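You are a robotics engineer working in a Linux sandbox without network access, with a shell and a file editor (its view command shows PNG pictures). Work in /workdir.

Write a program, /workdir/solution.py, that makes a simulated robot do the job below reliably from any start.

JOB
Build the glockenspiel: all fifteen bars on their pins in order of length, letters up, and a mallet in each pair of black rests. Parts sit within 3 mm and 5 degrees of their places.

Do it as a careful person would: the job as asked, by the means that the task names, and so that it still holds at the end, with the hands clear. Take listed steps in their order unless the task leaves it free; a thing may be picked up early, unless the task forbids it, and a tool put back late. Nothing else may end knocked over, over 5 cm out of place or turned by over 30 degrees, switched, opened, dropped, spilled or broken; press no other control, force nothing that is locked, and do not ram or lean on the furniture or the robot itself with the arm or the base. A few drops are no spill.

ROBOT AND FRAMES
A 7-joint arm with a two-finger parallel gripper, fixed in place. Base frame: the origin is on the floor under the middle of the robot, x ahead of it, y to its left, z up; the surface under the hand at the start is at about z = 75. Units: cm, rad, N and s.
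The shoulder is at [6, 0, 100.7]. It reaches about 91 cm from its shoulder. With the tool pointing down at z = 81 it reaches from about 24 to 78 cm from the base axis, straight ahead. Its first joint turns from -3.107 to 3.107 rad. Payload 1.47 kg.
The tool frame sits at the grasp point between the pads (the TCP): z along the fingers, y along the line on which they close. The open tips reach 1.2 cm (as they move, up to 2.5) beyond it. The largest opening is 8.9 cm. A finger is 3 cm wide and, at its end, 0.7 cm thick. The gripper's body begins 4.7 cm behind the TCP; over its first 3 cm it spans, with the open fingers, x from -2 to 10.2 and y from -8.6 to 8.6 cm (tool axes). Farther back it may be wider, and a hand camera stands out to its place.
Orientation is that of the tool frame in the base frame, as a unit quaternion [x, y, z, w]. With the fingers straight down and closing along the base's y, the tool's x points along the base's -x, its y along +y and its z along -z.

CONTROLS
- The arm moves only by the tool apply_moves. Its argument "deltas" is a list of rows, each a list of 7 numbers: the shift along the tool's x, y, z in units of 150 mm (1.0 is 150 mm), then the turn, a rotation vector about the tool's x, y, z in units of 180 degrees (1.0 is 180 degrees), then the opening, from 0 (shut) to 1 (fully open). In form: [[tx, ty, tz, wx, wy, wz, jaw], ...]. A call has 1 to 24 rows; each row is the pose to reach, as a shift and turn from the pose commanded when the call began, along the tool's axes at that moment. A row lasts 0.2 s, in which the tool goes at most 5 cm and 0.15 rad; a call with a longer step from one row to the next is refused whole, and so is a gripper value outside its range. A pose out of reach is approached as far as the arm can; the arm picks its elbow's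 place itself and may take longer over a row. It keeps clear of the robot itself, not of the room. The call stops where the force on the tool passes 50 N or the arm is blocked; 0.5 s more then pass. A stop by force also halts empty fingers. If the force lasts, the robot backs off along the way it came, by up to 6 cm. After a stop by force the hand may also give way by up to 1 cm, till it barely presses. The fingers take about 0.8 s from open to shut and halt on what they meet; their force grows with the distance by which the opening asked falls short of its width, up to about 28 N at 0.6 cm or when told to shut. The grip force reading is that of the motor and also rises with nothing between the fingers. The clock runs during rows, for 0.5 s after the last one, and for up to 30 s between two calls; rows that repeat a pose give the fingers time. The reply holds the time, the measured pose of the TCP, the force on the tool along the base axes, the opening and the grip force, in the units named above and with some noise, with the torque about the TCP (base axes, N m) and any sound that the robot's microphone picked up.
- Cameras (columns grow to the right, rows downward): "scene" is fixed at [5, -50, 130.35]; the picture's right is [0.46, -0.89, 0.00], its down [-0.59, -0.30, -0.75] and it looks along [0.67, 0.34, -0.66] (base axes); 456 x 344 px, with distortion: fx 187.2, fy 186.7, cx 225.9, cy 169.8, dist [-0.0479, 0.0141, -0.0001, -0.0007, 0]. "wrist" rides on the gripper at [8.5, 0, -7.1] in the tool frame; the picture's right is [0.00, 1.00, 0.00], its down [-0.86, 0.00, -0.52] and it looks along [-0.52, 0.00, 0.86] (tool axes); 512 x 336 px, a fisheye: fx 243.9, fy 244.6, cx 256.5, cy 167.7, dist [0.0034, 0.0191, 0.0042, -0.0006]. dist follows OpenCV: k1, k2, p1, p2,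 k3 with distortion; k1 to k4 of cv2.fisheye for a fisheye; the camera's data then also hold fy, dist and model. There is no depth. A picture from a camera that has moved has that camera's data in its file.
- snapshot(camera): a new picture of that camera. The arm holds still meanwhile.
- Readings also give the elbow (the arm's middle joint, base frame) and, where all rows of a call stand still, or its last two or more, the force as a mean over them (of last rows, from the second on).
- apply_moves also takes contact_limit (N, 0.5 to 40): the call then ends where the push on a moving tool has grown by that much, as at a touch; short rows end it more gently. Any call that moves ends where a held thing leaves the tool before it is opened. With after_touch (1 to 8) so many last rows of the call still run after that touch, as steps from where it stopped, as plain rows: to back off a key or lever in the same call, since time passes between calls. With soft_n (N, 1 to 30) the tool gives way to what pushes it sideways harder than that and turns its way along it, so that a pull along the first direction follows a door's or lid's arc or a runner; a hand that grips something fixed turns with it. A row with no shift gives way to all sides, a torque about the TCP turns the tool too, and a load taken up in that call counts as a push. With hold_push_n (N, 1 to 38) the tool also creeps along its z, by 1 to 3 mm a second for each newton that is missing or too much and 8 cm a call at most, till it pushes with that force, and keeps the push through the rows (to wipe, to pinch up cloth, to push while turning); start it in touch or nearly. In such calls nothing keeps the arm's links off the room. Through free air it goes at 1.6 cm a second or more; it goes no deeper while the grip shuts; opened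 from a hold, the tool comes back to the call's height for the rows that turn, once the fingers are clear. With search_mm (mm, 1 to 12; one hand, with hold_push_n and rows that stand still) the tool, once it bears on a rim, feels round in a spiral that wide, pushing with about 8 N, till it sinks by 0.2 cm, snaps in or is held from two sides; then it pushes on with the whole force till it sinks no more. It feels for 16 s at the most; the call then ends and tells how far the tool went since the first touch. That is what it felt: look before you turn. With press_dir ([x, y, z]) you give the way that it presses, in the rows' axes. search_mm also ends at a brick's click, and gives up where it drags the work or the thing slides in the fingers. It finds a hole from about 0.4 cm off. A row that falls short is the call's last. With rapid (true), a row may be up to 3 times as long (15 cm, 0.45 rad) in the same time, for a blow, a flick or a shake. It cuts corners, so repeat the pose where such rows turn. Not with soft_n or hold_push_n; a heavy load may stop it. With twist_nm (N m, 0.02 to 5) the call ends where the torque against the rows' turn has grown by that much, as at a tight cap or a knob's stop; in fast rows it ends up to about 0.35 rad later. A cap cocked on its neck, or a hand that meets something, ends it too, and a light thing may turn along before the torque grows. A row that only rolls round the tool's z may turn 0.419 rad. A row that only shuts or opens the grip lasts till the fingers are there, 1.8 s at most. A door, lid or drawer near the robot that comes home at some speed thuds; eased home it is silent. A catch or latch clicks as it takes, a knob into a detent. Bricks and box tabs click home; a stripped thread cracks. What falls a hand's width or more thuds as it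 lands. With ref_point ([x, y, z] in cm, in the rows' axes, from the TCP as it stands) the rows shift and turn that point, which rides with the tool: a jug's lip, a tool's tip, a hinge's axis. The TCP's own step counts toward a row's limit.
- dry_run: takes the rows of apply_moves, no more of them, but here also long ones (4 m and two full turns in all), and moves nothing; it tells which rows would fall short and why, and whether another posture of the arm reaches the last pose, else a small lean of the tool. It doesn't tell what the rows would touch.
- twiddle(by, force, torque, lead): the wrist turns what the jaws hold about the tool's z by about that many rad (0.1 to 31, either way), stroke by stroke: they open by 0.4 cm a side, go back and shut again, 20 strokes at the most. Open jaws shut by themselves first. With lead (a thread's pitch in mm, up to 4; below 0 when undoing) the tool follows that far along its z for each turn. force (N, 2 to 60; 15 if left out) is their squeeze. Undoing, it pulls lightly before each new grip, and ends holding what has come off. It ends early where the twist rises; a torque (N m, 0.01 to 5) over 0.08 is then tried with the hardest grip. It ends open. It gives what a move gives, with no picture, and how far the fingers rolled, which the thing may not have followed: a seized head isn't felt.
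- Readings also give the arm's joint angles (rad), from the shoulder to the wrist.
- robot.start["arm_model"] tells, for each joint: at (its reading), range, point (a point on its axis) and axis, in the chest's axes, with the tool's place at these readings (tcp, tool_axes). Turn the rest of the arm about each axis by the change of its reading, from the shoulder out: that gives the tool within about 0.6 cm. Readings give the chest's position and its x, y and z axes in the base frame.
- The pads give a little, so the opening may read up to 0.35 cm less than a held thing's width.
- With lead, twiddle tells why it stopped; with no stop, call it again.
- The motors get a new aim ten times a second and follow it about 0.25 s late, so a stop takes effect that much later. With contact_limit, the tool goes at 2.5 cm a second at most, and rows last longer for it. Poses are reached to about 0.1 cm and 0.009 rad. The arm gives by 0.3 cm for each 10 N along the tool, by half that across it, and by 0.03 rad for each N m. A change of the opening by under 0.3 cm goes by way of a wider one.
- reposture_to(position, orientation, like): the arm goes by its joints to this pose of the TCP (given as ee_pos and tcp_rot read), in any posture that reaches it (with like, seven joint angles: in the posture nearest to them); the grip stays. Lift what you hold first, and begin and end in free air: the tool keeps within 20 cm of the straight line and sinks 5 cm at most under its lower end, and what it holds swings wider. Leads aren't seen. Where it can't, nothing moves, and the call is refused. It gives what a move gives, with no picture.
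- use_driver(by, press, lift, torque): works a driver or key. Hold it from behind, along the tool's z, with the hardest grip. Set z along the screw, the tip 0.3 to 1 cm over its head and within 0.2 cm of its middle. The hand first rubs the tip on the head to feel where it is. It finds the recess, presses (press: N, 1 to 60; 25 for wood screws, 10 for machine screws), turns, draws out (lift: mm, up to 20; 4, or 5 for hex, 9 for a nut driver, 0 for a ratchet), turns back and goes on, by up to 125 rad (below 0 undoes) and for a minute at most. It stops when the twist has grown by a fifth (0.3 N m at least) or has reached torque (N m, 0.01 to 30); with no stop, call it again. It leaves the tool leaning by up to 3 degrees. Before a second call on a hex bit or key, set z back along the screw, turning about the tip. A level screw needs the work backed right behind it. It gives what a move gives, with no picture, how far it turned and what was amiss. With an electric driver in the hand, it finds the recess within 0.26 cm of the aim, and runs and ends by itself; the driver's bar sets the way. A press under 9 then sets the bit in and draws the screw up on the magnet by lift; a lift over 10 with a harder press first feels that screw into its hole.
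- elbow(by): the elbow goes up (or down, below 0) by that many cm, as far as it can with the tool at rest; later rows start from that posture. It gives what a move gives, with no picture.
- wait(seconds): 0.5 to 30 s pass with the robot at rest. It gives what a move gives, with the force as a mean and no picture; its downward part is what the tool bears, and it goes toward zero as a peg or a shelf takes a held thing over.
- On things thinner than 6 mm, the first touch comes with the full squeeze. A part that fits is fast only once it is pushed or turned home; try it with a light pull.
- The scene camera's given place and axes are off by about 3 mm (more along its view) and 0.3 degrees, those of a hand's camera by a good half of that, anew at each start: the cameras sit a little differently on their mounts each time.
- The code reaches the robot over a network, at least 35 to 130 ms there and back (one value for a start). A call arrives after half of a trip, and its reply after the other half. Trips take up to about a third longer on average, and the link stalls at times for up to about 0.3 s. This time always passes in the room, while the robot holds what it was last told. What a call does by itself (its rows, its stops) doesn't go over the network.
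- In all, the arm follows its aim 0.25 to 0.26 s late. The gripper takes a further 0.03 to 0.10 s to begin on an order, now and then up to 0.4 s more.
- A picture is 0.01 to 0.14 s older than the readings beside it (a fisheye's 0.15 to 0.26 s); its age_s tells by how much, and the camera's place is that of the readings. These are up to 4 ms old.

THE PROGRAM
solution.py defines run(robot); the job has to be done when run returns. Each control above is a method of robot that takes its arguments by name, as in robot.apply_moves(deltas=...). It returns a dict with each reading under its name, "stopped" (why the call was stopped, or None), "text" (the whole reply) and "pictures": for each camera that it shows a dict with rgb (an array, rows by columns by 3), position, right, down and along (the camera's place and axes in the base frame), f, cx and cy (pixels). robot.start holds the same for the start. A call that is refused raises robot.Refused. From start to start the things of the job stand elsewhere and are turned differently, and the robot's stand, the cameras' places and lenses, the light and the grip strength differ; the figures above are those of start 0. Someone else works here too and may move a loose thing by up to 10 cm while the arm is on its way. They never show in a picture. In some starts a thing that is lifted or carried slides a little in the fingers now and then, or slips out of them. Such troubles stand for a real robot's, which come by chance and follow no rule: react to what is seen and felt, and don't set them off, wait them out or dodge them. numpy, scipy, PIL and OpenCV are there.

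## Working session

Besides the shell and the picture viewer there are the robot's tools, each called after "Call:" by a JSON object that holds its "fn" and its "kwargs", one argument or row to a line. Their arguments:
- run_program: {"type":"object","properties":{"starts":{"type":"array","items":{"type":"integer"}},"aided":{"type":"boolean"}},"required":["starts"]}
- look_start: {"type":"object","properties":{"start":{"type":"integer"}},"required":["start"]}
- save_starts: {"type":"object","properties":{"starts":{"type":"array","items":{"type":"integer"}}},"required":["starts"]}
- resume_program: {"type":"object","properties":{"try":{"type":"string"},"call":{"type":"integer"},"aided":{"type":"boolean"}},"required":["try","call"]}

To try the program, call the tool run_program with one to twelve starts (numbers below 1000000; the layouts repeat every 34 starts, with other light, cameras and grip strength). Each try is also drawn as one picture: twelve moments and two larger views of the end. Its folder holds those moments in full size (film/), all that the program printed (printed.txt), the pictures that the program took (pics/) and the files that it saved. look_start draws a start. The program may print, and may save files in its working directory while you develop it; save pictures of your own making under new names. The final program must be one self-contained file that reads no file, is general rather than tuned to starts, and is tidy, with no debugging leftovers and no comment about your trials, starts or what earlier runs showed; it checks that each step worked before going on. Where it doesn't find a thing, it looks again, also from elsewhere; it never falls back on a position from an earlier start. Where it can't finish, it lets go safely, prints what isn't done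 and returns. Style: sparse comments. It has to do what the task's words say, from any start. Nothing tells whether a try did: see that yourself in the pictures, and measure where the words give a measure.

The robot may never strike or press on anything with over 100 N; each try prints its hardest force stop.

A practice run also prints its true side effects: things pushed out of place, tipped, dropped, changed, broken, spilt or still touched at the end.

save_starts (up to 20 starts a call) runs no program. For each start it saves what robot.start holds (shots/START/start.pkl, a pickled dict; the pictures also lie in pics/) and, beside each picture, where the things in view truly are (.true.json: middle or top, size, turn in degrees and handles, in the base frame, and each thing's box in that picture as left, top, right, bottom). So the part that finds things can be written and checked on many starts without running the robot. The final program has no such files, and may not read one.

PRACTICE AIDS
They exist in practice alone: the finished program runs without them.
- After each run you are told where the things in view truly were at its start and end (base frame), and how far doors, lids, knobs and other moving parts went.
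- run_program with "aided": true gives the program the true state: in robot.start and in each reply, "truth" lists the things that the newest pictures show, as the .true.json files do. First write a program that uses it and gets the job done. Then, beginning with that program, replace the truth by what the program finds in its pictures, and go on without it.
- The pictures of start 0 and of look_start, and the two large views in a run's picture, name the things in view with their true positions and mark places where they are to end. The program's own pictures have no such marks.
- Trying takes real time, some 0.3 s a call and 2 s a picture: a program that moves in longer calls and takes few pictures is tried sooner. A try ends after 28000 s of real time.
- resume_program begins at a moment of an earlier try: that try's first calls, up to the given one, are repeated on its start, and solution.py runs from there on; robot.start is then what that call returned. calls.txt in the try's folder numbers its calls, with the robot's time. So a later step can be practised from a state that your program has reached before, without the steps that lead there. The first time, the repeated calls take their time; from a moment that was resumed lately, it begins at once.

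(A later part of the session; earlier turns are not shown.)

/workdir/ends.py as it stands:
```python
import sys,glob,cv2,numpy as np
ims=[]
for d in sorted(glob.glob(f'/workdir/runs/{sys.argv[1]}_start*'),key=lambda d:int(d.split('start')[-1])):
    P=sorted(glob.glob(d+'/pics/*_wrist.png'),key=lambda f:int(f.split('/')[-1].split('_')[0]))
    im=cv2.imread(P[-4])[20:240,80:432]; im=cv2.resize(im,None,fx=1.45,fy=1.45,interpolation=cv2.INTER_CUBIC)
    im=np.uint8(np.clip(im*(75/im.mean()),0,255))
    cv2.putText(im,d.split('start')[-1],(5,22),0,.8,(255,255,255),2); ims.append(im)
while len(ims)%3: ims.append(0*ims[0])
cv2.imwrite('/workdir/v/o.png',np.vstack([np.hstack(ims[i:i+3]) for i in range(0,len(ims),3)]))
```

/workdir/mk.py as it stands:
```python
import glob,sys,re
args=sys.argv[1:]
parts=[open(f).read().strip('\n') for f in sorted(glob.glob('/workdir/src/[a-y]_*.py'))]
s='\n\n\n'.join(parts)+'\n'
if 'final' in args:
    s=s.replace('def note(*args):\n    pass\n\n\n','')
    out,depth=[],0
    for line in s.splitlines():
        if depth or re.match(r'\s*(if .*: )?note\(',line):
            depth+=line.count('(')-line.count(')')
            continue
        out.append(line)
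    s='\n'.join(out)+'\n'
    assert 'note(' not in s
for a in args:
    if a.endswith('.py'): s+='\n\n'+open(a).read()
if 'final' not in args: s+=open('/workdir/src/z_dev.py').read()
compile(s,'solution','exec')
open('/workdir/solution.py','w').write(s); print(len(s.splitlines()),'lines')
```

Call:
{"fn": "resume_program", "kwargs": {
  "try": "056_start22",
  "call": 319
}}

```text
start 22: the program ran to its end; ended at 724 s after 128 calls; force stops 0; side effects: none; picture: runs/057_start22/film.png
truly, at the start (base frame, cm): glockenspiel frame middle [40.8, 28.0, 78.5], turned -90.0 degrees; chime bar middle [39.1, 3.0, 77.2], turned -93.0 degrees; chime bar middle [39.1, 63.2, 77.2], turned -88.0 degrees; chime bar middle [39.1, -12.3, 77.2], turned -90.0 degrees; chime bar middle [39.1, 53.0, 77.2], turned -92.0 degrees; chime bar middle [39.1, -2.1, 77.2], turned -87.0 degrees; chime bar middle [39.1, 68.3, 77.2], turned -89.0 degrees; chime bar middle [39.1, -7.2, 77.2], turned -91.0 degrees; chime bar middle [39.1, 58.1, 77.2], turned -93.0 degrees; chime bar middle [53.6, -7.2, 77.2], turned -88.0 degrees; chime bar middle [53.6, 68.3, 77.2], turned -90.0 degrees; chime bar middle [53.6, -2.1, 77.2], turned -92.0 degrees; chime bar middle [53.6, 53.0, 77.2], turned -87.0 degrees; chime bar middle [53.6, -12.3, 77.2], turned -89.0 degrees; chime bar middle [53.6, 63.2, 77.2], turned -91.0 degrees; chime bar middle [53.6, 3.0, 77.2], turned -93.0 degrees
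truly, at the end (base frame, cm): glockenspiel frame middle [40.8, 28.0, 78.5], turned -90.0 degrees; chime bar middle [41.3, 45.1, 79.8], turned -90.0 degrees; chime bar middle [41.4, 42.6, 79.8], turned -90.0 degrees; chime bar middle [41.3, 40.2, 79.8], turned -91.0 degrees; chime bar middle [41.3, 37.8, 79.8], turned -90.0 degrees; chime bar middle [41.3, 35.3, 79.8], turned -90.0 degrees; chime bar middle [41.2, 32.9, 79.8], turned -90.0 degrees; chime bar middle [41.4, 30.4, 79.8], turned -90.0 degrees; chime bar middle [41.2, 28.0, 79.8], turned -90.0 degrees; chime bar middle [41.2, 25.5, 79.8], turned -91.0 degrees; chime bar middle [54.0, 3.1, 77.2], turned -90.0 degrees; chime bar middle [41.3, 20.7, 79.8], turned -89.0 degrees; chime bar middle [41.3, 18.3, 79.8], turned -90.0 degrees; chime bar middle [41.4, 15.7, 79.8], turned -90.0 degrees; chime bar middle [41.2, 13.3, 79.8], turned -89.0 degrees; chime bar middle [41.2, 10.9, 79.8], turned -90.0 degrees
```

```bash
cd /workdir && grep -vE "seat |prongs|rested|unwound|inspect|read |in hand|frame|correction|lowered" runs/057_start22/notes.txt | cut -c1-130 | head -30
```

```text
  27 survey [41.34 27.91 75.68] [0.89 0.93] [0, 1, 2, 3, 4, 5, 6, 7, 8, 10, 11, 12, 13, 14] {} [8.83] [(array([54.34, 37.95, 77.42
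  33   turning [10.87  7.05  0.66] [ 12.28 -24.9    1.82] 0
  36   behind [10.63  0.04  2.58] 0.16
  38   shoved [10.45 10.52  2.57] None
  41   behind [ 6.46 21.23  2.61] 0.29
  42   shoved [10.54 20.94  2.59] None
  45   gap 0.64 False None [0.641, -0.199, 0.154, 2.063, 0.033, 1.281, 0.785]
  60 survey [41.33 27.94 75.68] [0.9  0.95] [0, 1, 2, 3, 4, 5, 6, 7, 8, 10, 11, 12, 13, 14] {} [8.9] [(array([54.31, 38.02, 77.43]
  66   turning [12.35 16.88  0.63] [ 12.29 -24.93   1.82] 0
  69   touched [0.05 0.02 0.27] [-1.0, 0.4, 0.4]
  71   gripped 2.00 [-0.03 -0.06  0.32]
  72   lifted True [0.9, 0.0, 0.1]
  74   laid [-0.02 -0.04  0.  ] 2.00
  93 survey [41.33 27.91 75.68] [0.91 0.99] [0, 1, 2, 3, 4, 5, 6, 7, 8, 10, 11, 12, 13, 14] {} [8.88] [(array([54.34, 37.99, 77.42
  99   turning [ 12.31 -25.02   1.87] [ 12.29 -24.9    1.82] 2.22
 102   touched [ 0.03 -0.03  0.19] [-0.4, -0.9, -0.3]
 104   gripped 1.99 [0.09 0.06 0.28]
 107   stood [-0.03  0.05  0.05] stopped in row 7: the force on the tool changed by as much as was asked; the commanded pose now l
 108   gap 1.52 True None [-0.038, 0.155, 0.222, 2.81, 0.314, -0.436, -0.155]
 108   laid over [0.48 0.09 1.44] 1.99
 128 survey [41.35 27.94 75.68] [0.9  0.96] [0, 1, 2, 3, 4, 5, 6, 7, 8, 10, 11, 12, 13, 14] {} [8.93] [(array([54.34, 38.  , 77.48
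```

```bash
cd /workdir && rm -rf src_v8 && cp -r src src_v8 && python mk.py final && awk 'length>120' solution.py && grep -cE "note\(|open\(|truth|pickle" solution.py; cp solution.py final_v8.py.txt; md5sum solution.py
```

```text
1385 lines
0
b1bae036dabbefcf72490b23e64e126d  solution.py
```

Call:
{"fn": "run_program", "kwargs": {
  "starts": [87,88,89,90,91,92,93,94,95,96,97,103]
}}

```text
start 87: the program ran to its end; ended at 429 s after 258 calls; force stops 0; side effects: none; picture: runs/058_start87/film.png
truly, at the start (base frame, cm): glockenspiel frame middle [40.8, 28.0, 78.5], turned -90.0 degrees; chime bar middle [39.1, 3.0, 77.2], turned -93.0 degrees; chime bar middle [39.1, 63.2, 77.2], turned -88.0 degrees; chime bar middle [39.1, -12.3, 77.2], turned -90.0 degrees; chime bar middle [39.1, 53.0, 77.2], turned -92.0 degrees; chime bar middle [39.1, -2.1, 77.2], turned -87.0 degrees; chime bar middle [39.1, 68.3, 77.2], turned -89.0 degrees; chime bar middle [39.1, -7.2, 77.2], turned -91.0 degrees; chime bar middle [39.1, 58.1, 77.2], turned -93.0 degrees; chime bar middle [53.6, -7.2, 77.2], turned -88.0 degrees; chime bar middle [53.6, 68.3, 77.2], turned -90.0 degrees; chime bar middle [53.6, -2.1, 77.2], turned -92.0 degrees; chime bar middle [53.6, 53.0, 77.2], turned -87.0 degrees; chime bar middle [53.6, -12.3, 77.2], turned -89.0 degrees; chime bar middle [53.6, 63.2, 77.2], turned -91.0 degrees; chime bar middle [53.6, 3.0, 77.2], turned -93.0 degrees
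truly, at the end (base frame, cm): glockenspiel frame middle [40.8, 28.0, 78.5], turned -90.0 degrees; chime bar middle [41.4, 45.1, 79.8], turned -90.0 degrees; chime bar middle [41.4, 42.7, 79.8], turned -90.0 degrees; chime bar middle [41.4, 40.3, 79.8], turned -89.0 degrees; chime bar middle [41.3, 37.8, 79.8], turned -90.0 degrees; chime bar middle [41.4, 35.3, 79.8], turned -90.0 degrees; chime bar middle [41.3, 33.0, 79.8], turned -90.0 degrees; chime bar middle [41.4, 30.5, 79.8], turned -90.0 degrees; chime bar middle [41.4, 27.9, 79.8], turned -90.0 degrees; chime bar middle [41.4, 25.5, 79.8], turned -90.0 degrees; chime bar middle [41.4, 23.0, 79.8], turned -90.0 degrees; chime bar middle [41.4, 20.7, 79.8], turned -90.0 degrees; chime bar middle [41.3, 18.2, 79.8], turned -90.0 degrees; chime bar middle [41.4, 15.8, 79.8], turned -90.0 degrees; chime bar middle [41.3, 13.4, 79.8], turned -90.0 degrees; chime bar middle [41.4, 10.8, 79.8], turned -90.0 degrees
The glockenspiel is built.

start 88: the program ran to its end; ended at 463 s after 276 calls; force stops 0; side effects: none; picture: runs/058_start88/film.png
truly, at the start (base frame, cm): glockenspiel frame middle [35.8, 23.0, 78.5], turned -90.0 degrees; chime bar middle [34.1, -2.0, 77.2], turned -93.0 degrees; chime bar middle [34.1, 58.2, 77.2], turned -88.0 degrees; chime bar middle [34.1, -17.3, 77.2], turned -90.0 degrees; chime bar middle [34.1, 48.0, 77.2], turned -92.0 degrees; chime bar middle [34.1, -7.1, 77.2], turned -87.0 degrees; chime bar middle [34.1, 63.3, 77.2], turned -89.0 degrees; chime bar middle [34.1, -12.2, 77.2], turned -91.0 degrees; chime bar middle [34.1, 53.1, 77.2], turned -93.0 degrees; chime bar middle [48.6, -12.2, 77.2], turned -88.0 degrees; chime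 bar middle [48.6, 63.3, 77.2], turned -90.0 degrees; chime bar middle [48.6, -7.1, 77.2], turned -92.0 degrees; chime bar middle [48.6, 48.0, 77.2], turned -87.0 degrees; chime bar middle [48.6, -17.3, 77.2], turned -89.0 degrees; chime bar middle [48.6, 58.2, 77.2], turned -91.0 degrees; chime bar middle [48.6, -2.0, 77.2], turned -93.0 degrees
truly, at the end (base frame, cm): glockenspiel frame middle [35.8, 23.0, 78.5], turned -90.0 degrees; chime bar middle [36.3, 40.1, 79.8], turned -90.0 degrees; chime bar middle [36.4, 37.7, 79.8], turned -90.0 degrees; chime bar middle [36.4, 35.2, 79.8], turned -90.0 degrees; chime bar middle [36.3, 32.9, 79.8], turned -90.0 degrees; chime bar middle [36.3, 30.3, 79.8], turned -90.0 degrees; chime bar middle [36.4, 27.9, 79.8], turned -90.0 degrees; chime bar middle [36.3, 25.4, 79.8], turned -90.0 degrees; chime bar middle [36.4, 23.0, 79.8], turned -90.0 degrees; chime bar middle [36.3, 20.5, 79.8], turned -90.0 degrees; chime bar middle [36.3, 18.1, 79.8], turned -90.0 degrees; chime bar middle [36.3, 15.7, 79.8], turned -90.0 degrees; chime bar middle [36.4, 13.3, 79.8], turned -90.0 degrees; chime bar middle [36.3, 10.8, 79.8], turned -90.0 degrees; chime bar middle [36.3, 8.2, 79.8], turned -90.0 degrees; chime bar middle [36.4, 5.8, 79.8], turned -90.0 degrees
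The glockenspiel is built.

start 89: the program ran to its end; ended at 439 s after 270 calls; force stops 0; side effects: none; picture: runs/058_start89/film.png
truly, at the start (base frame, cm): glockenspiel frame middle [35.8, 28.0, 78.5], turned -90.0 degrees; chime bar middle [34.1, 3.0, 77.2], turned -93.0 degrees; chime bar middle [34.1, 63.2, 77.2], turned -88.0 degrees; chime bar middle [34.1, -12.3, 77.2], turned -90.0 degrees; chime bar middle [34.1, 53.0, 77.2], turned -92.0 degrees; chime bar middle [34.1, -2.1, 77.2], turned -87.0 degrees; chime bar middle [34.1, 68.3, 77.2], turned -89.0 degrees; chime bar middle [34.1, -7.2, 77.2], turned -91.0 degrees; chime bar middle [34.1, 58.1, 77.2], turned -93.0 degrees; chime bar middle [48.6, -7.2, 77.2], turned -88.0 degrees; chime bar middle [48.6, 68.3, 77.2], turned -90.0 degrees; chime bar middle [48.6, -2.1, 77.2], turned -92.0 degrees; chime bar middle [48.6, 53.0, 77.2], turned -87.0 degrees; chime bar middle [48.6, -12.3, 77.2], turned -89.0 degrees; chime bar middle [48.6, 63.2, 77.2], turned -91.0 degrees; chime bar middle [48.6, 3.0, 77.2], turned -93.0 degrees
truly, at the end (base frame, cm): glockenspiel frame middle [35.8, 28.0, 78.5], turned -90.0 degrees; chime bar middle [36.3, 45.1, 79.8], turned -90.0 degrees; chime bar middle [36.3, 42.7, 79.8], turned -90.0 degrees; chime bar middle [36.4, 40.2, 79.8], turned -90.0 degrees; chime bar middle [36.4, 37.8, 79.8], turned -90.0 degrees; chime bar middle [36.4, 35.4, 79.8], turned -90.0 degrees; chime bar middle [36.4, 33.0, 79.8], turned -90.0 degrees; chime bar middle [36.4, 30.5, 79.8], turned -90.0 degrees; chime bar middle [36.3, 28.0, 79.8], turned -90.0 degrees; chime bar middle [36.4, 25.5, 79.8], turned -90.0 degrees; chime bar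 middle [36.3, 23.2, 79.8], turned -90.0 degrees; chime bar middle [36.4, 20.6, 79.8], turned -89.0 degrees; chime bar middle [36.3, 18.1, 79.8], turned -90.0 degrees; chime bar middle [36.4, 15.8, 79.8], turned -91.0 degrees; chime bar middle [36.4, 13.3, 79.8], turned -90.0 degrees; chime bar middle [36.2, 10.8, 79.8], turned -90.0 degrees
The glockenspiel is built.

start 90: the program ran to its end; ended at 441 s after 258 calls; force stops 0; side effects: none; picture: runs/058_start90/film.png
truly, at the start (base frame, cm): glockenspiel frame middle [40.8, 28.0, 78.5], turned -90.0 degrees; chime bar middle [39.1, 3.0, 77.2], turned -93.0 degrees; chime bar middle [39.1, 63.2, 77.2], turned -88.0 degrees; chime bar middle [39.1, -12.3, 77.2], turned -90.0 degrees; chime bar middle [39.1, 53.0, 77.2], turned -92.0 degrees; chime bar middle [39.1, -2.1, 77.2], turned -87.0 degrees; chime bar middle [39.1, 68.3, 77.2], turned -89.0 degrees; chime bar middle [39.1, -7.2, 77.2], turned -91.0 degrees; chime bar middle [39.1, 58.1, 77.2], turned -93.0 degrees; chime bar middle [53.6, -7.2, 77.2], turned -88.0 degrees; chime bar middle [53.6, 68.3, 77.2], turned -90.0 degrees; chime bar middle [53.6, -2.1, 77.2], turned -92.0 degrees; chime bar middle [53.6, 53.0, 77.2], turned -87.0 degrees; chime bar middle [53.6, -12.3, 77.2], turned -89.0 degrees; chime bar middle [53.6, 63.2, 77.2], turned -91.0 degrees; chime bar middle [53.6, 3.0, 77.2], turned -93.0 degrees
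truly, at the end (base frame, cm): glockenspiel frame middle [40.8, 28.0, 78.5], turned -90.0 degrees; chime bar middle [41.3, 45.1, 79.8], turned -90.0 degrees; chime bar middle [41.3, 42.7, 79.8], turned -90.0 degrees; chime bar middle [41.3, 40.2, 79.8], turned -90.0 degrees; chime bar middle [41.4, 37.8, 79.8], turned -90.0 degrees; chime bar middle [41.4, 35.3, 79.8], turned -90.0 degrees; chime bar middle [41.4, 32.9, 79.8], turned -89.0 degrees; chime bar middle [41.4, 30.4, 79.8], turned -90.0 degrees; chime bar middle [41.3, 27.9, 79.8], turned -90.0 degrees; chime bar middle [41.3, 25.5, 79.8], turned -90.0 degrees; chime bar middle [41.3, 23.2, 79.8], turned -90.0 degrees; chime bar middle [41.4, 20.6, 79.8], turned -90.0 degrees; chime bar middle [41.4, 18.2, 79.8], turned -90.0 degrees; chime bar middle [41.3, 15.7, 79.8], turned -89.0 degrees; chime bar middle [41.4, 13.3, 79.8], turned -90.0 degrees; chime bar middle [41.3, 10.8, 79.8], turned -90.0 degrees
The glockenspiel is built.

start 91: the program ran to its end; ended at 409 s after 252 calls; force stops 0; side effects: none; picture: runs/058_start91/film.png
truly, at the start (base frame, cm): glockenspiel frame middle [35.8, 23.0, 78.5], turned -90.0 degrees; chime bar middle [34.1, -2.0, 77.2], turned -93.0 degrees; chime bar middle [34.1, 58.2, 77.2], turned -88.0 degrees; chime bar middle [34.1, -17.3, 77.2], turned -90.0 degrees; chime bar middle [34.1, 48.0, 77.2], turned -92.0 degrees; chime bar middle [34.1, -7.1, 77.2], turned -87.0 degrees; chime bar middle [34.1, 63.3, 77.2], turned -89.0 degrees; chime bar middle [34.1, -12.2, 77.2], turned -91.0 degrees; chime bar middle [34.1, 53.1, 77.2], turned -93.0 degrees; chime bar middle [48.6, -12.2, 77.2], turned -88.0 degrees; chime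 bar middle [48.6, 63.3, 77.2], turned -90.0 degrees; chime bar middle [48.6, -7.1, 77.2], turned -92.0 degrees; chime bar middle [48.6, 48.0, 77.2], turned -87.0 degrees; chime bar middle [48.6, -17.3, 77.2], turned -89.0 degrees; chime bar middle [48.6, 58.2, 77.2], turned -91.0 degrees; chime bar middle [48.6, -2.0, 77.2], turned -93.0 degrees
truly, at the end (base frame, cm): glockenspiel frame middle [35.8, 23.0, 78.5], turned -90.0 degrees; chime bar middle [36.3, 40.1, 79.8], turned -90.0 degrees; chime bar middle [36.4, 37.8, 79.8], turned -90.0 degrees; chime bar middle [36.3, 35.2, 79.8], turned -89.0 degrees; chime bar middle [36.3, 32.9, 79.8], turned -90.0 degrees; chime bar middle [36.3, 30.3, 79.8], turned -90.0 degrees; chime bar middle [36.2, 27.9, 79.8], turned -90.0 degrees; chime bar middle [36.3, 25.4, 79.8], turned -90.0 degrees; chime bar middle [36.4, 23.0, 79.8], turned -90.0 degrees; chime bar middle [36.4, 20.6, 79.8], turned -90.0 degrees; chime bar middle [36.4, 18.1, 79.8], turned -90.0 degrees; chime bar middle [36.4, 15.6, 79.8], turned -90.0 degrees; chime bar middle [36.3, 13.1, 79.8], turned -90.0 degrees; chime bar middle [36.4, 10.7, 79.8], turned -90.0 degrees; chime bar middle [36.3, 8.3, 79.8], turned -90.0 degrees; chime bar middle [36.4, 5.8, 79.8], turned -90.0 degrees
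The glockenspiel is built.

start 92: the program ran to its end; ended at 450 s after 266 calls; force stops 0; side effects: none; picture: runs/058_start92/film.png
truly, at the start (base frame, cm): glockenspiel frame middle [35.8, 28.0, 78.5], turned -90.0 degrees; chime bar middle [34.1, 3.0, 77.2], turned -93.0 degrees; chime bar middle [34.1, 63.2, 77.2], turned -88.0 degrees; chime bar middle [34.1, -12.3, 77.2], turned -90.0 degrees; chime bar middle [34.1, 53.0, 77.2], turned -92.0 degrees; chime bar middle [34.1, -2.1, 77.2], turned -87.0 degrees; chime bar middle [34.1, 68.3, 77.2], turned -89.0 degrees; chime bar middle [34.1, -7.2, 77.2], turned -91.0 degrees; chime bar middle [34.1, 58.1, 77.2], turned -93.0 degrees; chime bar middle [48.6, -7.2, 77.2], turned -88.0 degrees; chime bar middle [48.6, 68.3, 77.2], turned -90.0 degrees; chime bar middle [48.6, -2.1, 77.2], turned -92.0 degrees; chime bar middle [48.6, 53.0, 77.2], turned -87.0 degrees; chime bar middle [48.6, -12.3, 77.2], turned -89.0 degrees; chime bar middle [48.6, 63.2, 77.2], turned -91.0 degrees; chime bar middle [48.6, 3.0, 77.2], turned -93.0 degrees
truly, at the end (base frame, cm): glockenspiel frame middle [35.8, 28.0, 78.5], turned -90.0 degrees; chime bar middle [36.4, 45.1, 79.8], turned -90.0 degrees; chime bar middle [36.3, 42.6, 79.8], turned -90.0 degrees; chime bar middle [36.3, 40.3, 79.8], turned -90.0 degrees; chime bar middle [36.4, 37.7, 79.8], turned -90.0 degrees; chime bar middle [36.4, 35.4, 79.8], turned -90.0 degrees; chime bar middle [36.4, 33.0, 79.8], turned -90.0 degrees; chime bar middle [36.3, 30.5, 79.8], turned -90.0 degrees; chime bar middle [36.3, 28.0, 79.8], turned -90.0 degrees; chime bar middle [36.4, 25.6, 79.8], turned -90.0 degrees; chime bar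 middle [36.3, 23.1, 79.8], turned -90.0 degrees; chime bar middle [36.3, 20.7, 79.8], turned -90.0 degrees; chime bar middle [36.3, 18.3, 79.8], turned -90.0 degrees; chime bar middle [36.4, 15.8, 79.8], turned -90.0 degrees; chime bar middle [36.3, 13.3, 79.8], turned -90.0 degrees; chime bar middle [36.2, 10.9, 79.8], turned -90.0 degrees
The glockenspiel is built.

start 93: the program ran to its end; ended at 420 s after 258 calls; force stops 0; side effects: none; picture: runs/058_start93/film.png
truly, at the start (base frame, cm): glockenspiel frame middle [35.8, 28.0, 78.5], turned -90.0 degrees; chime bar middle [34.1, 3.0, 77.2], turned -93.0 degrees; chime bar middle [34.1, 63.2, 77.2], turned -88.0 degrees; chime bar middle [34.1, -12.3, 77.2], turned -90.0 degrees; chime bar middle [34.1, 53.0, 77.2], turned -92.0 degrees; chime bar middle [34.1, -2.1, 77.2], turned -87.0 degrees; chime bar middle [34.1, 68.3, 77.2], turned -89.0 degrees; chime bar middle [34.1, -7.2, 77.2], turned -91.0 degrees; chime bar middle [34.1, 58.1, 77.2], turned -93.0 degrees; chime bar middle [48.6, -7.2, 77.2], turned -88.0 degrees; chime bar middle [48.6, 68.3, 77.2], turned -90.0 degrees; chime bar middle [48.6, -2.1, 77.2], turned -92.0 degrees; chime bar middle [48.6, 53.0, 77.2], turned -87.0 degrees; chime bar middle [48.6, -12.3, 77.2], turned -89.0 degrees; chime bar middle [48.6, 63.2, 77.2], turned -91.0 degrees; chime bar middle [48.6, 3.0, 77.2], turned -93.0 degrees
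truly, at the end (base frame, cm): glockenspiel frame middle [35.8, 28.0, 78.5], turned -90.0 degrees; chime bar middle [36.3, 45.1, 79.8], turned -90.0 degrees; chime bar middle [36.3, 42.7, 79.8], turned -90.0 degrees; chime bar middle [36.4, 40.2, 79.8], turned -89.0 degrees; chime bar middle [36.3, 37.8, 79.8], turned -90.0 degrees; chime bar middle [36.3, 35.3, 79.8], turned -90.0 degrees; chime bar middle [36.4, 32.8, 79.8], turned -90.0 degrees; chime bar middle [36.3, 30.4, 79.8], turned -90.0 degrees; chime bar middle [36.3, 28.0, 79.8], turned -90.0 degrees; chime bar middle [36.3, 25.5, 79.8], turned -90.0 degrees; chime bar middle [36.4, 23.0, 79.8], turned -90.0 degrees; chime bar middle [36.4, 20.6, 79.8], turned -90.0 degrees; chime bar middle [36.4, 18.2, 79.8], turned -90.0 degrees; chime bar middle [36.4, 15.7, 79.8], turned -90.0 degrees; chime bar middle [36.4, 13.3, 79.8], turned -90.0 degrees; chime bar middle [36.4, 10.8, 79.8], turned -90.0 degrees
The glockenspiel is built.

start 94: the program ran to its end; ended at 433 s after 261 calls; force stops 0; side effects: none; picture: runs/058_start94/film.png
truly, at the start (base frame, cm): glockenspiel frame middle [35.8, 28.0, 78.5], turned -90.0 degrees; chime bar middle [34.1, 3.0, 77.2], turned -93.0 degrees; chime bar middle [34.1, 63.2, 77.2], turned -88.0 degrees; chime bar middle [34.1, -12.3, 77.2], turned -90.0 degrees; chime bar middle [34.1, 53.0, 77.2], turned -92.0 degrees; chime bar middle [34.1, -2.1, 77.2], turned -87.0 degrees; chime bar middle [34.1, 68.3, 77.2], turned -89.0 degrees; chime bar middle [34.1, -7.2, 77.2], turned -91.0 degrees; chime bar middle [34.1, 58.1, 77.2], turned -93.0 degrees; chime bar middle [48.6, -7.2, 77.2], turned -88.0 degrees; chime bar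 middle [48.6, 68.3, 77.2], turned -90.0 degrees; chime bar middle [48.6, -2.1, 77.2], turned -92.0 degrees; chime bar middle [48.6, 53.0, 77.2], turned -87.0 degrees; chime bar middle [48.6, -12.3, 77.2], turned -89.0 degrees; chime bar middle [48.6, 63.2, 77.2], turned -91.0 degrees; chime bar middle [48.6, 3.0, 77.2], turned -93.0 degrees
truly, at the end (base frame, cm): glockenspiel frame middle [35.8, 28.0, 78.5], turned -90.0 degrees; chime bar middle [36.3, 45.1, 79.8], turned -90.0 degrees; chime bar middle [36.3, 42.6, 79.8], turned -90.0 degrees; chime bar middle [36.3, 40.2, 79.8], turned -90.0 degrees; chime bar middle [36.4, 37.7, 79.8], turned -90.0 degrees; chime bar middle [36.3, 35.4, 79.8], turned -90.0 degrees; chime bar middle [36.3, 32.8, 79.8], turned -90.0 degrees; chime bar middle [36.3, 30.4, 79.8], turned -90.0 degrees; chime bar middle [36.4, 27.9, 79.8], turned -90.0 degrees; chime bar middle [36.2, 25.5, 79.8], turned -90.0 degrees; chime bar middle [36.3, 23.0, 79.8], turned -90.0 degrees; chime bar middle [36.4, 20.6, 79.8], turned -90.0 degrees; chime bar middle [36.4, 18.2, 79.8], turned -90.0 degrees; chime bar middle [36.3, 15.8, 79.8], turned -90.0 degrees; chime bar middle [36.3, 13.3, 79.8], turned -90.0 degrees; chime bar middle [36.4, 10.8, 79.8], turned -90.0 degrees
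The glockenspiel is built.

start 95: the program ran to its end; ended at 425 s after 258 calls; force stops 0; side effects: none; picture: runs/058_start95/film.png
truly, at the start (base frame, cm): glockenspiel frame middle [35.8, 28.0, 78.5], turned -90.0 degrees; chime bar middle [34.1, 3.0, 77.2], turned -93.0 degrees; chime bar middle [34.1, 63.2, 77.2], turned -88.0 degrees; chime bar middle [34.1, -12.3, 77.2], turned -90.0 degrees; chime bar middle [34.1, 53.0, 77.2], turned -92.0 degrees; chime bar middle [34.1, -2.1, 77.2], turned -87.0 degrees; chime bar middle [34.1, 68.3, 77.2], turned -89.0 degrees; chime bar middle [34.1, -7.2, 77.2], turned -91.0 degrees; chime bar middle [34.1, 58.1, 77.2], turned -93.0 degrees; chime bar middle [48.6, -7.2, 77.2], turned -88.0 degrees; chime bar middle [48.6, 68.3, 77.2], turned -90.0 degrees; chime bar middle [48.6, -2.1, 77.2], turned -92.0 degrees; chime bar middle [48.6, 53.0, 77.2], turned -87.0 degrees; chime bar middle [48.6, -12.3, 77.2], turned -89.0 degrees; chime bar middle [48.6, 63.2, 77.2], turned -91.0 degrees; chime bar middle [48.6, 3.0, 77.2], turned -93.0 degrees
truly, at the end (base frame, cm): glockenspiel frame middle [35.8, 28.0, 78.5], turned -90.0 degrees; chime bar middle [36.3, 45.1, 79.8], turned -90.0 degrees; chime bar middle [36.3, 42.6, 79.8], turned -90.0 degrees; chime bar middle [36.4, 40.2, 79.8], turned -90.0 degrees; chime bar middle [36.3, 37.8, 79.8], turned -90.0 degrees; chime bar middle [36.3, 35.3, 79.8], turned -90.0 degrees; chime bar middle [36.3, 32.9, 79.8], turned -90.0 degrees; chime bar middle [36.3, 30.4, 79.8], turned -90.0 degrees; chime bar middle [36.4, 27.9, 79.8], turned -90.0 degrees; chime bar middle [36.3, 25.5, 79.8], turned -90.0 degrees; chime bar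 middle [36.4, 23.1, 79.8], turned -90.0 degrees; chime bar middle [36.4, 20.7, 79.8], turned -90.0 degrees; chime bar middle [36.4, 18.2, 79.8], turned -90.0 degrees; chime bar middle [36.4, 15.8, 79.8], turned -89.0 degrees; chime bar middle [36.3, 13.3, 79.8], turned -90.0 degrees; chime bar middle [36.4, 10.8, 79.8], turned -90.0 degrees
The glockenspiel is built.

start 96: the program ran to its end; ended at 441 s after 266 calls; force stops 0; side effects: none; picture: runs/058_start96/film.png
truly, at the start (base frame, cm): glockenspiel frame middle [35.8, 28.0, 78.5], turned -90.0 degrees; chime bar middle [34.1, 3.0, 77.2], turned -93.0 degrees; chime bar middle [34.1, 63.2, 77.2], turned -88.0 degrees; chime bar middle [34.1, -12.3, 77.2], turned -90.0 degrees; chime bar middle [34.1, 53.0, 77.2], turned -92.0 degrees; chime bar middle [34.1, -2.1, 77.2], turned -87.0 degrees; chime bar middle [34.1, 68.3, 77.2], turned -89.0 degrees; chime bar middle [34.1, -7.2, 77.2], turned -91.0 degrees; chime bar middle [34.1, 58.1, 77.2], turned -93.0 degrees; chime bar middle [48.6, -7.2, 77.2], turned -88.0 degrees; chime bar middle [48.6, 68.3, 77.2], turned -90.0 degrees; chime bar middle [48.6, -2.1, 77.2], turned -92.0 degrees; chime bar middle [48.6, 53.0, 77.2], turned -87.0 degrees; chime bar middle [48.6, -12.3, 77.2], turned -89.0 degrees; chime bar middle [48.6, 63.2, 77.2], turned -91.0 degrees; chime bar middle [48.6, 3.0, 77.2], turned -93.0 degrees
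truly, at the end (base frame, cm): glockenspiel frame middle [35.8, 28.0, 78.5], turned -90.0 degrees; chime bar middle [36.2, 45.1, 79.8], turned -90.0 degrees; chime bar middle [36.3, 42.7, 79.8], turned -90.0 degrees; chime bar middle [36.4, 40.3, 79.8], turned -90.0 degrees; chime bar middle [36.4, 37.8, 79.8], turned -90.0 degrees; chime bar middle [36.3, 35.4, 79.8], turned -90.0 degrees; chime bar middle [36.3, 32.9, 79.8], turned -89.0 degrees; chime bar middle [36.3, 30.4, 79.8], turned -89.0 degrees; chime bar middle [36.3, 28.0, 79.8], turned -90.0 degrees; chime bar middle [36.3, 25.5, 79.8], turned -90.0 degrees; chime bar middle [36.3, 23.1, 79.8], turned -90.0 degrees; chime bar middle [36.4, 20.7, 79.8], turned -90.0 degrees; chime bar middle [36.3, 18.2, 79.8], turned -90.0 degrees; chime bar middle [36.2, 15.8, 79.8], turned -90.0 degrees; chime bar middle [36.3, 13.4, 79.8], turned -90.0 degrees; chime bar middle [36.2, 10.9, 79.8], turned -90.0 degrees
The glockenspiel is built.

start 97: the program ran to its end; ended at 437 s after 262 calls; force stops 0; side effects: none; picture: runs/058_start97/film.png
truly, at the start (base frame, cm): glockenspiel frame middle [35.8, 28.0, 78.5], turned -90.0 degrees; chime bar middle [34.1, 3.0, 77.2], turned -93.0 degrees; chime bar middle [34.1, 63.2, 77.2], turned -88.0 degrees; chime bar middle [34.1, -12.3, 77.2], turned -90.0 degrees; chime bar middle [34.1, 53.0, 77.2], turned -92.0 degrees; chime bar middle [34.1, -2.1, 77.2], turned -87.0 degrees; chime bar middle [34.1, 68.3, 77.2], turned -89.0 degrees; chime bar middle [34.1, -7.2, 77.2], turned -91.0 degrees; chime bar middle [34.1, 58.1, 77.2], turned -93.0 degrees; chime bar middle [48.6, -7.2, 77.2], turned -88.0 degrees; chime bar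 middle [48.6, 68.3, 77.2], turned -90.0 degrees; chime bar middle [48.6, -2.1, 77.2], turned -92.0 degrees; chime bar middle [48.6, 53.0, 77.2], turned -87.0 degrees; chime bar middle [48.6, -12.3, 77.2], turned -89.0 degrees; chime bar middle [48.6, 63.2, 77.2], turned -91.0 degrees; chime bar middle [48.6, 3.0, 77.2], turned -93.0 degrees
truly, at the end (base frame, cm): glockenspiel frame middle [35.8, 28.0, 78.5], turned -90.0 degrees; chime bar middle [36.2, 45.2, 79.8], turned -90.0 degrees; chime bar middle [36.2, 42.7, 79.8], turned -91.0 degrees; chime bar middle [36.3, 40.3, 79.8], turned -90.0 degrees; chime bar middle [36.3, 37.8, 79.8], turned -90.0 degrees; chime bar middle [36.4, 35.3, 79.8], turned -90.0 degrees; chime bar middle [36.3, 32.8, 79.8], turned -90.0 degrees; chime bar middle [36.4, 30.5, 79.8], turned -90.0 degrees; chime bar middle [36.3, 28.1, 79.8], turned -90.0 degrees; chime bar middle [36.3, 25.6, 79.8], turned -90.0 degrees; chime bar middle [36.3, 23.2, 79.8], turned -90.0 degrees; chime bar middle [36.4, 20.6, 79.8], turned -90.0 degrees; chime bar middle [36.3, 18.3, 79.8], turned -90.0 degrees; chime bar middle [36.4, 15.8, 79.8], turned -89.0 degrees; chime bar middle [36.3, 13.4, 79.8], turned -90.0 degrees; chime bar middle [36.3, 10.8, 79.8], turned -90.0 degrees
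The glockenspiel is built.

start 103: the program ran to its end; ended at 447 s after 270 calls; force stops 0; side effects: none; picture: runs/058_start103/film.png
truly, at the start (base frame, cm): glockenspiel frame middle [41.8, 29.8, 78.5], turned -45.0 degrees; chime bar middle [58.2, 10.9, 77.2], turned -48.0 degrees; chime bar middle [15.7, 53.5, 77.2], turned -43.0 degrees; chime bar middle [69.0, 0.0, 77.2], turned -45.0 degrees; chime bar middle [22.9, 46.3, 77.2], turned -47.0 degrees; chime bar middle [61.8, 7.2, 77.2], turned -42.0 degrees; chime bar middle [12.1, 57.1, 77.2], turned -44.0 degrees; chime bar middle [65.4, 3.6, 77.2], turned -46.0 degrees; chime bar middle [19.3, 49.9, 77.2], turned -48.0 degrees; chime bar middle [75.7, 13.9, 77.2], turned -43.0 degrees; chime bar middle [22.4, 67.3, 77.2], turned -45.0 degrees; chime bar middle [72.1, 17.5, 77.2], turned -47.0 degrees; chime bar middle [33.2, 56.5, 77.2], turned -42.0 degrees; chime bar middle [79.3, 10.3, 77.2], turned -44.0 degrees; chime bar middle [26.0, 63.7, 77.2], turned -46.0 degrees; chime bar middle [68.5, 21.1, 77.2], turned -48.0 degrees
truly, at the end (base frame, cm): glockenspiel frame middle [41.8, 29.8, 78.5], turned -45.0 degrees; chime bar middle [30.1, 42.3, 79.8], turned -45.0 degrees; chime bar middle [31.8, 40.5, 79.8], turned -45.0 degrees; chime bar middle [33.5, 38.8, 79.8], turned -44.0 degrees; chime bar middle [35.3, 37.0, 79.8], turned -45.0 degrees; chime bar middle [37.0, 35.3, 79.8], turned -45.0 degrees; chime bar middle [38.8, 33.6, 79.8], turned -45.0 degrees; chime bar middle [40.5, 31.9, 79.8], turned -45.0 degrees; chime bar middle [42.2, 30.2, 79.8], turned -45.0 degrees; chime bar middle [43.8, 28.4, 79.8], turned -45.0 degrees; chime bar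 middle [45.6, 26.7, 79.8], turned -45.0 degrees; chime bar middle [47.3, 25.0, 79.8], turned -45.0 degrees; chime bar middle [49.1, 23.1, 79.8], turned -45.0 degrees; chime bar middle [50.9, 21.5, 79.8], turned -45.0 degrees; chime bar middle [52.5, 19.7, 79.8], turned -45.0 degrees; chime bar middle [54.3, 17.9, 79.8], turned -45.0 degrees
Setback: stopped in row 8: the held thing left the tool; the commanded pose is now the measured one
The glockenspiel is built.
```

```bash
cd /workdir && python ends.py 058 && python meas2.py 058 2>&1 | tail -14; cat meas2.py; md5sum solution.py
```

```text
87:  head off [ 0.6  0.6 -3.2] mm, 0.6 deg (fit 1.0)  head off [ 0.2  0.2 -2.5] mm, 0.2 deg (fit 1.0)
88:  head off [-0.4 -0.1 -3. ] mm, 0.6 deg (fit 1.0)  head off [-0.3 -0.  -2.2] mm, 0.3 deg (fit 1.0)
89:  head off [-0.4  0.2 -3. ] mm, 0.1 deg (fit 1.0)  head off [-0.3 -0.5 -2. ] mm, 0.1 deg (fit 1.0)
90:  head off [-0.2 -0.1 -3. ] mm, 0.2 deg (fit 1.0)  head off [-0.1  0.2 -2.4] mm, 0.3 deg (fit 1.0)
91:  head off [-0.5 -0.3 -3.3] mm, 0.8 deg (fit 1.0)  head off [-0.7  0.4 -2.3] mm, 0.2 deg (fit 1.0)
92:  head off [ 0.1 -0.1 -3.3] mm, 0.2 deg (fit 1.0)  head off [ 0.  -0.6 -2. ] mm, 0.0 deg (fit 1.0)
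93:  head off [ 0.   0.2 -3. ] mm, 0.2 deg (fit 1.0)  head off [-0.3  0.4 -2.3] mm, 0.1 deg (fit 1.0)
94:  head off [-0.8  0.4 -3.2] mm, 0.2 deg (fit 1.0)  head off [ 0.4  0.2 -2.2] mm, 0.2 deg (fit 1.0)
95:  head off [-0.1 -0.2 -3.1] mm, 0.2 deg (fit 1.0)  head off [-0.2  0.4 -2.2] mm, 0.0 deg (fit 1.0)
96:  head off [ 1.3 -0.  -3.4] mm, 0.4 deg (fit 1.0)  head off [-0.3 -0.3 -1.6] mm, 0.1 deg (fit 1.0)
97:  head off [ 0.8 -0.  -3.5] mm, 0.6 deg (fit 1.0)  head off [-1.   0.1 -2. ] mm, 0.4 deg (fit 1.0)
103:  head off [-1.2  0.3 -3.1] mm, 0.2 deg (fit 1.0)  head off [ 0.5  0.  -2.2] mm, 0.4 deg (fit 1.0)
import sys,glob,json,cv2,numpy as np
from solution import *
from multiprocessing import Pool
def load(f,mount,opening):
    j=json.load(open(f[:-4]+'.json')); j['rgb']=cv2.imread(f)[...,::-1].copy()
    C=Rotation.from_matrix(np.array([j['right'],j['down'],j['along']]).T).as_matrix()
    T=Rotation.from_matrix(np.array([[0,1,0],[-.857,0,-.516],[-.516,0,.857]]).T).as_matrix()
    R=C@T.T
    return View(j,np.array(j['position'])-R@CAMERA,R,opening,mount)
def one(d):
    P=sorted(glob.glob(d+'/pics/*_wrist.png'),key=lambda f:int(f.split('/')[-1].split('_')[0]))[1:]
    m=np.zeros(6); V=[load(f,m,8.9) for f in P[:2]]
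    fr=fit(find_frame(V,30*X,70,np.radians(np.arange(0,360,4)))[1],V,[1,1,0,0,0,.05,0])
    fr=fit(fr,[load(f,m,8.9) for f in P[2:7]],[1,1,.3,0,0,.1,0],(12,8,6,4,2.5,2),m)
    V=[load(f,m,8.9) for f in P[-7:]]
    fr=fit(fr,V,[.5,.5,0,0,0,.03,0],(4,2.5,2))
    out=d.split('start')[-1]+':'
    for side in (-1,1):
        best=None
        for way in (-1,1):
            pl=fr.cradle(side,way); S=near(pl,V) or V
            ml=fit(pl,S,[.5,.3,.3,0,.03,.03,0]); s=support(ml,S)[0]+blend(S,lambda v:v.red,ml.p[None]+.3*Z)[0]
            if best is None or s>best[0]: best=(s,pl,ml)
        s,pl,ml=best
        g=mallet_grasp(pl)[0]+4*Z
        C=[v for v in (load(f,m,4.4) for f in P[-24:-7]) if np.linalg.norm(v.tcp-g)<.6][-1:]
        f2=fit(fr,C,[.1,.1,0,0,0,.003,0],(4,2.5,2)); pl=Mallet(f2.world(fr.local(pl.p)),pl.R)
        ml=fit(pl,C,[.5,.3,.3,0,.03,.03,0]); s=support(ml,C)[0]
        out+=f'  head off {np.round(10*pl.local(ml.p),1)} mm, {np.degrees(np.arccos(min(1,pl.R[:,0]@ml.R[:,0]))):.1f} deg (fit {s:.1f})'
    return out
if __name__=='__main__':
    D=sorted(glob.glob(f'/workdir/runs/{sys.argv[1]}_start*'),key=lambda d:int(d.split('start')[-1]))
    with Pool(4) as p: print('\n'.join(p.map(one,D)))
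b1bae036dabbefcf72490b23e64e126d  solution.py
```

View /workdir/v/o.png

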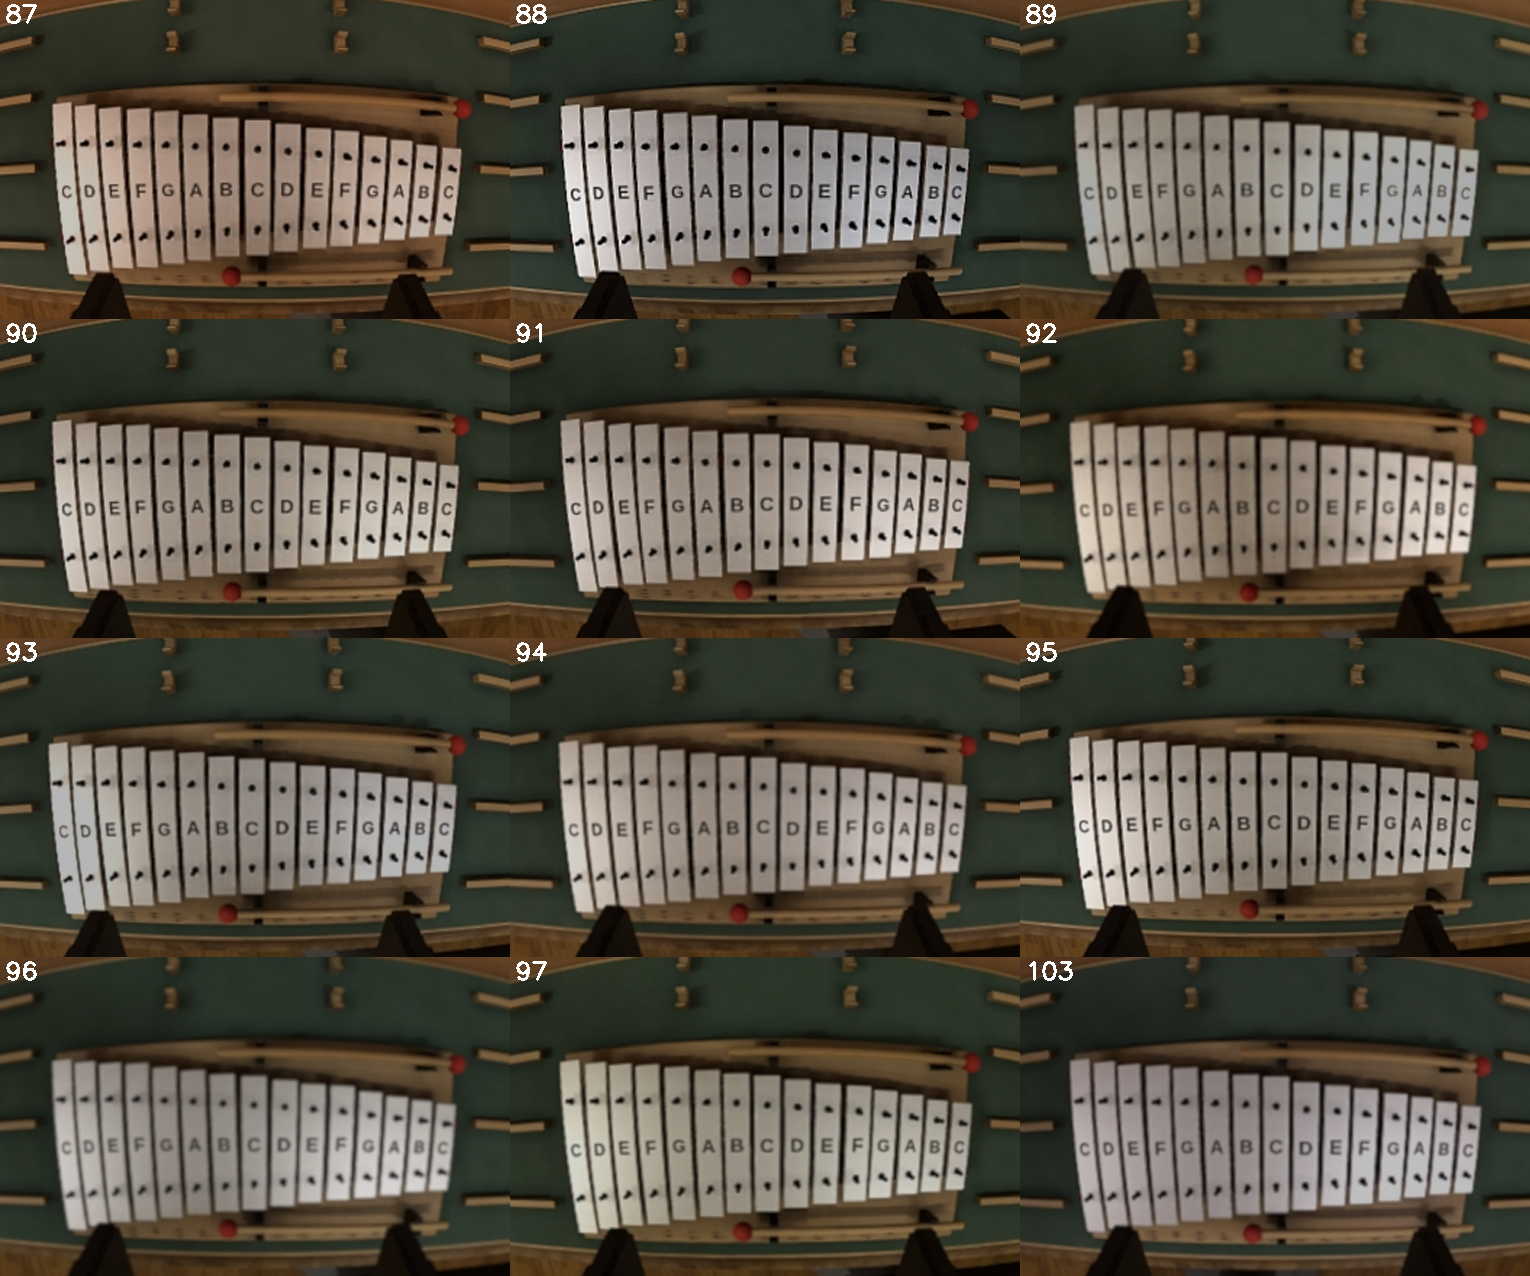

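```bash
cd /workdir && sed -e "s/ml=fit(pl,C,\[.5,.3,.3,0,.03,.03,0\]); s=support(ml,C)\[0\]/ml=fit(pl,C+(near(pl,V) or V),[.5,.3,.3,0,.03,.03,0]); s=support(ml,C)[0]/" meas2.py > meas3.py && python meas3.py 058; rm -rf __pycache__; md5sum solution.py runs/058_start103/solution.py
```

```text
87:  head off [0.8 0.9 0.5] mm, 1.7 deg (fit 1.0)  head off [ 0.2 -0.1 -1. ] mm, 0.2 deg (fit 1.0)
88:  head off [-0.2  0.1  0.9] mm, 1.6 deg (fit 0.9)  head off [-0.2 -0.2 -0.5] mm, 0.2 deg (fit 1.0)
89:  head off [-0.4  0.5  1.4] mm, 1.6 deg (fit 0.8)  head off [-0.3 -0.7 -0. ] mm, 0.1 deg (fit 0.8)
90:  head off [-0.1  0.1  0.2] mm, 1.8 deg (fit 1.0)  head off [ 0.1  0.  -0.6] mm, 0.6 deg (fit 1.0)
91:  head off [-0.1  0.2  1.5] mm, 1.5 deg (fit 0.7)  head off [-0.6  0.2 -0.4] mm, 0.3 deg (fit 1.0)
92:  head off [0.5 0.5 4.3] mm, 0.7 deg (fit 0.6)  head off [-0.1 -0.8 -0.4] mm, 0.2 deg (fit 0.8)
93:  head off [0.2 0.4 1.5] mm, 1.4 deg (fit 0.8)  head off [-0.2  0.1 -0. ] mm, 0.2 deg (fit 0.8)
94:  head off [-0.6  0.8  2. ] mm, 1.4 deg (fit 0.7)  head off [ 0.3 -0.1 -0. ] mm, 0.2 deg (fit 0.8)
95:  head off [0.2 0.3 3.2] mm, 1.3 deg (fit 0.7)  head off [-0.3 -0.  -0.4] mm, 0.2 deg (fit 0.8)
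96:  head off [1.5 0.5 3.9] mm, 1.0 deg (fit 0.7)  head off [-0.3 -0.7  0.7] mm, 0.0 deg (fit 0.7)
97:  head off [1.1 0.6 3.2] mm, 1.1 deg (fit 0.7)  head off [-1.  -0.1  0. ] mm, 0.2 deg (fit 0.8)
103:  head off [-1.   1.   3.2] mm, 1.1 deg (fit 0.6)  head off [ 0.6 -0.4  0.5] mm, 0.1 deg (fit 0.8)
b1bae036dabbefcf72490b23e64e126d  solution.py
b1bae036dabbefcf72490b23e64e126d  runs/058_start103/solution.py
```

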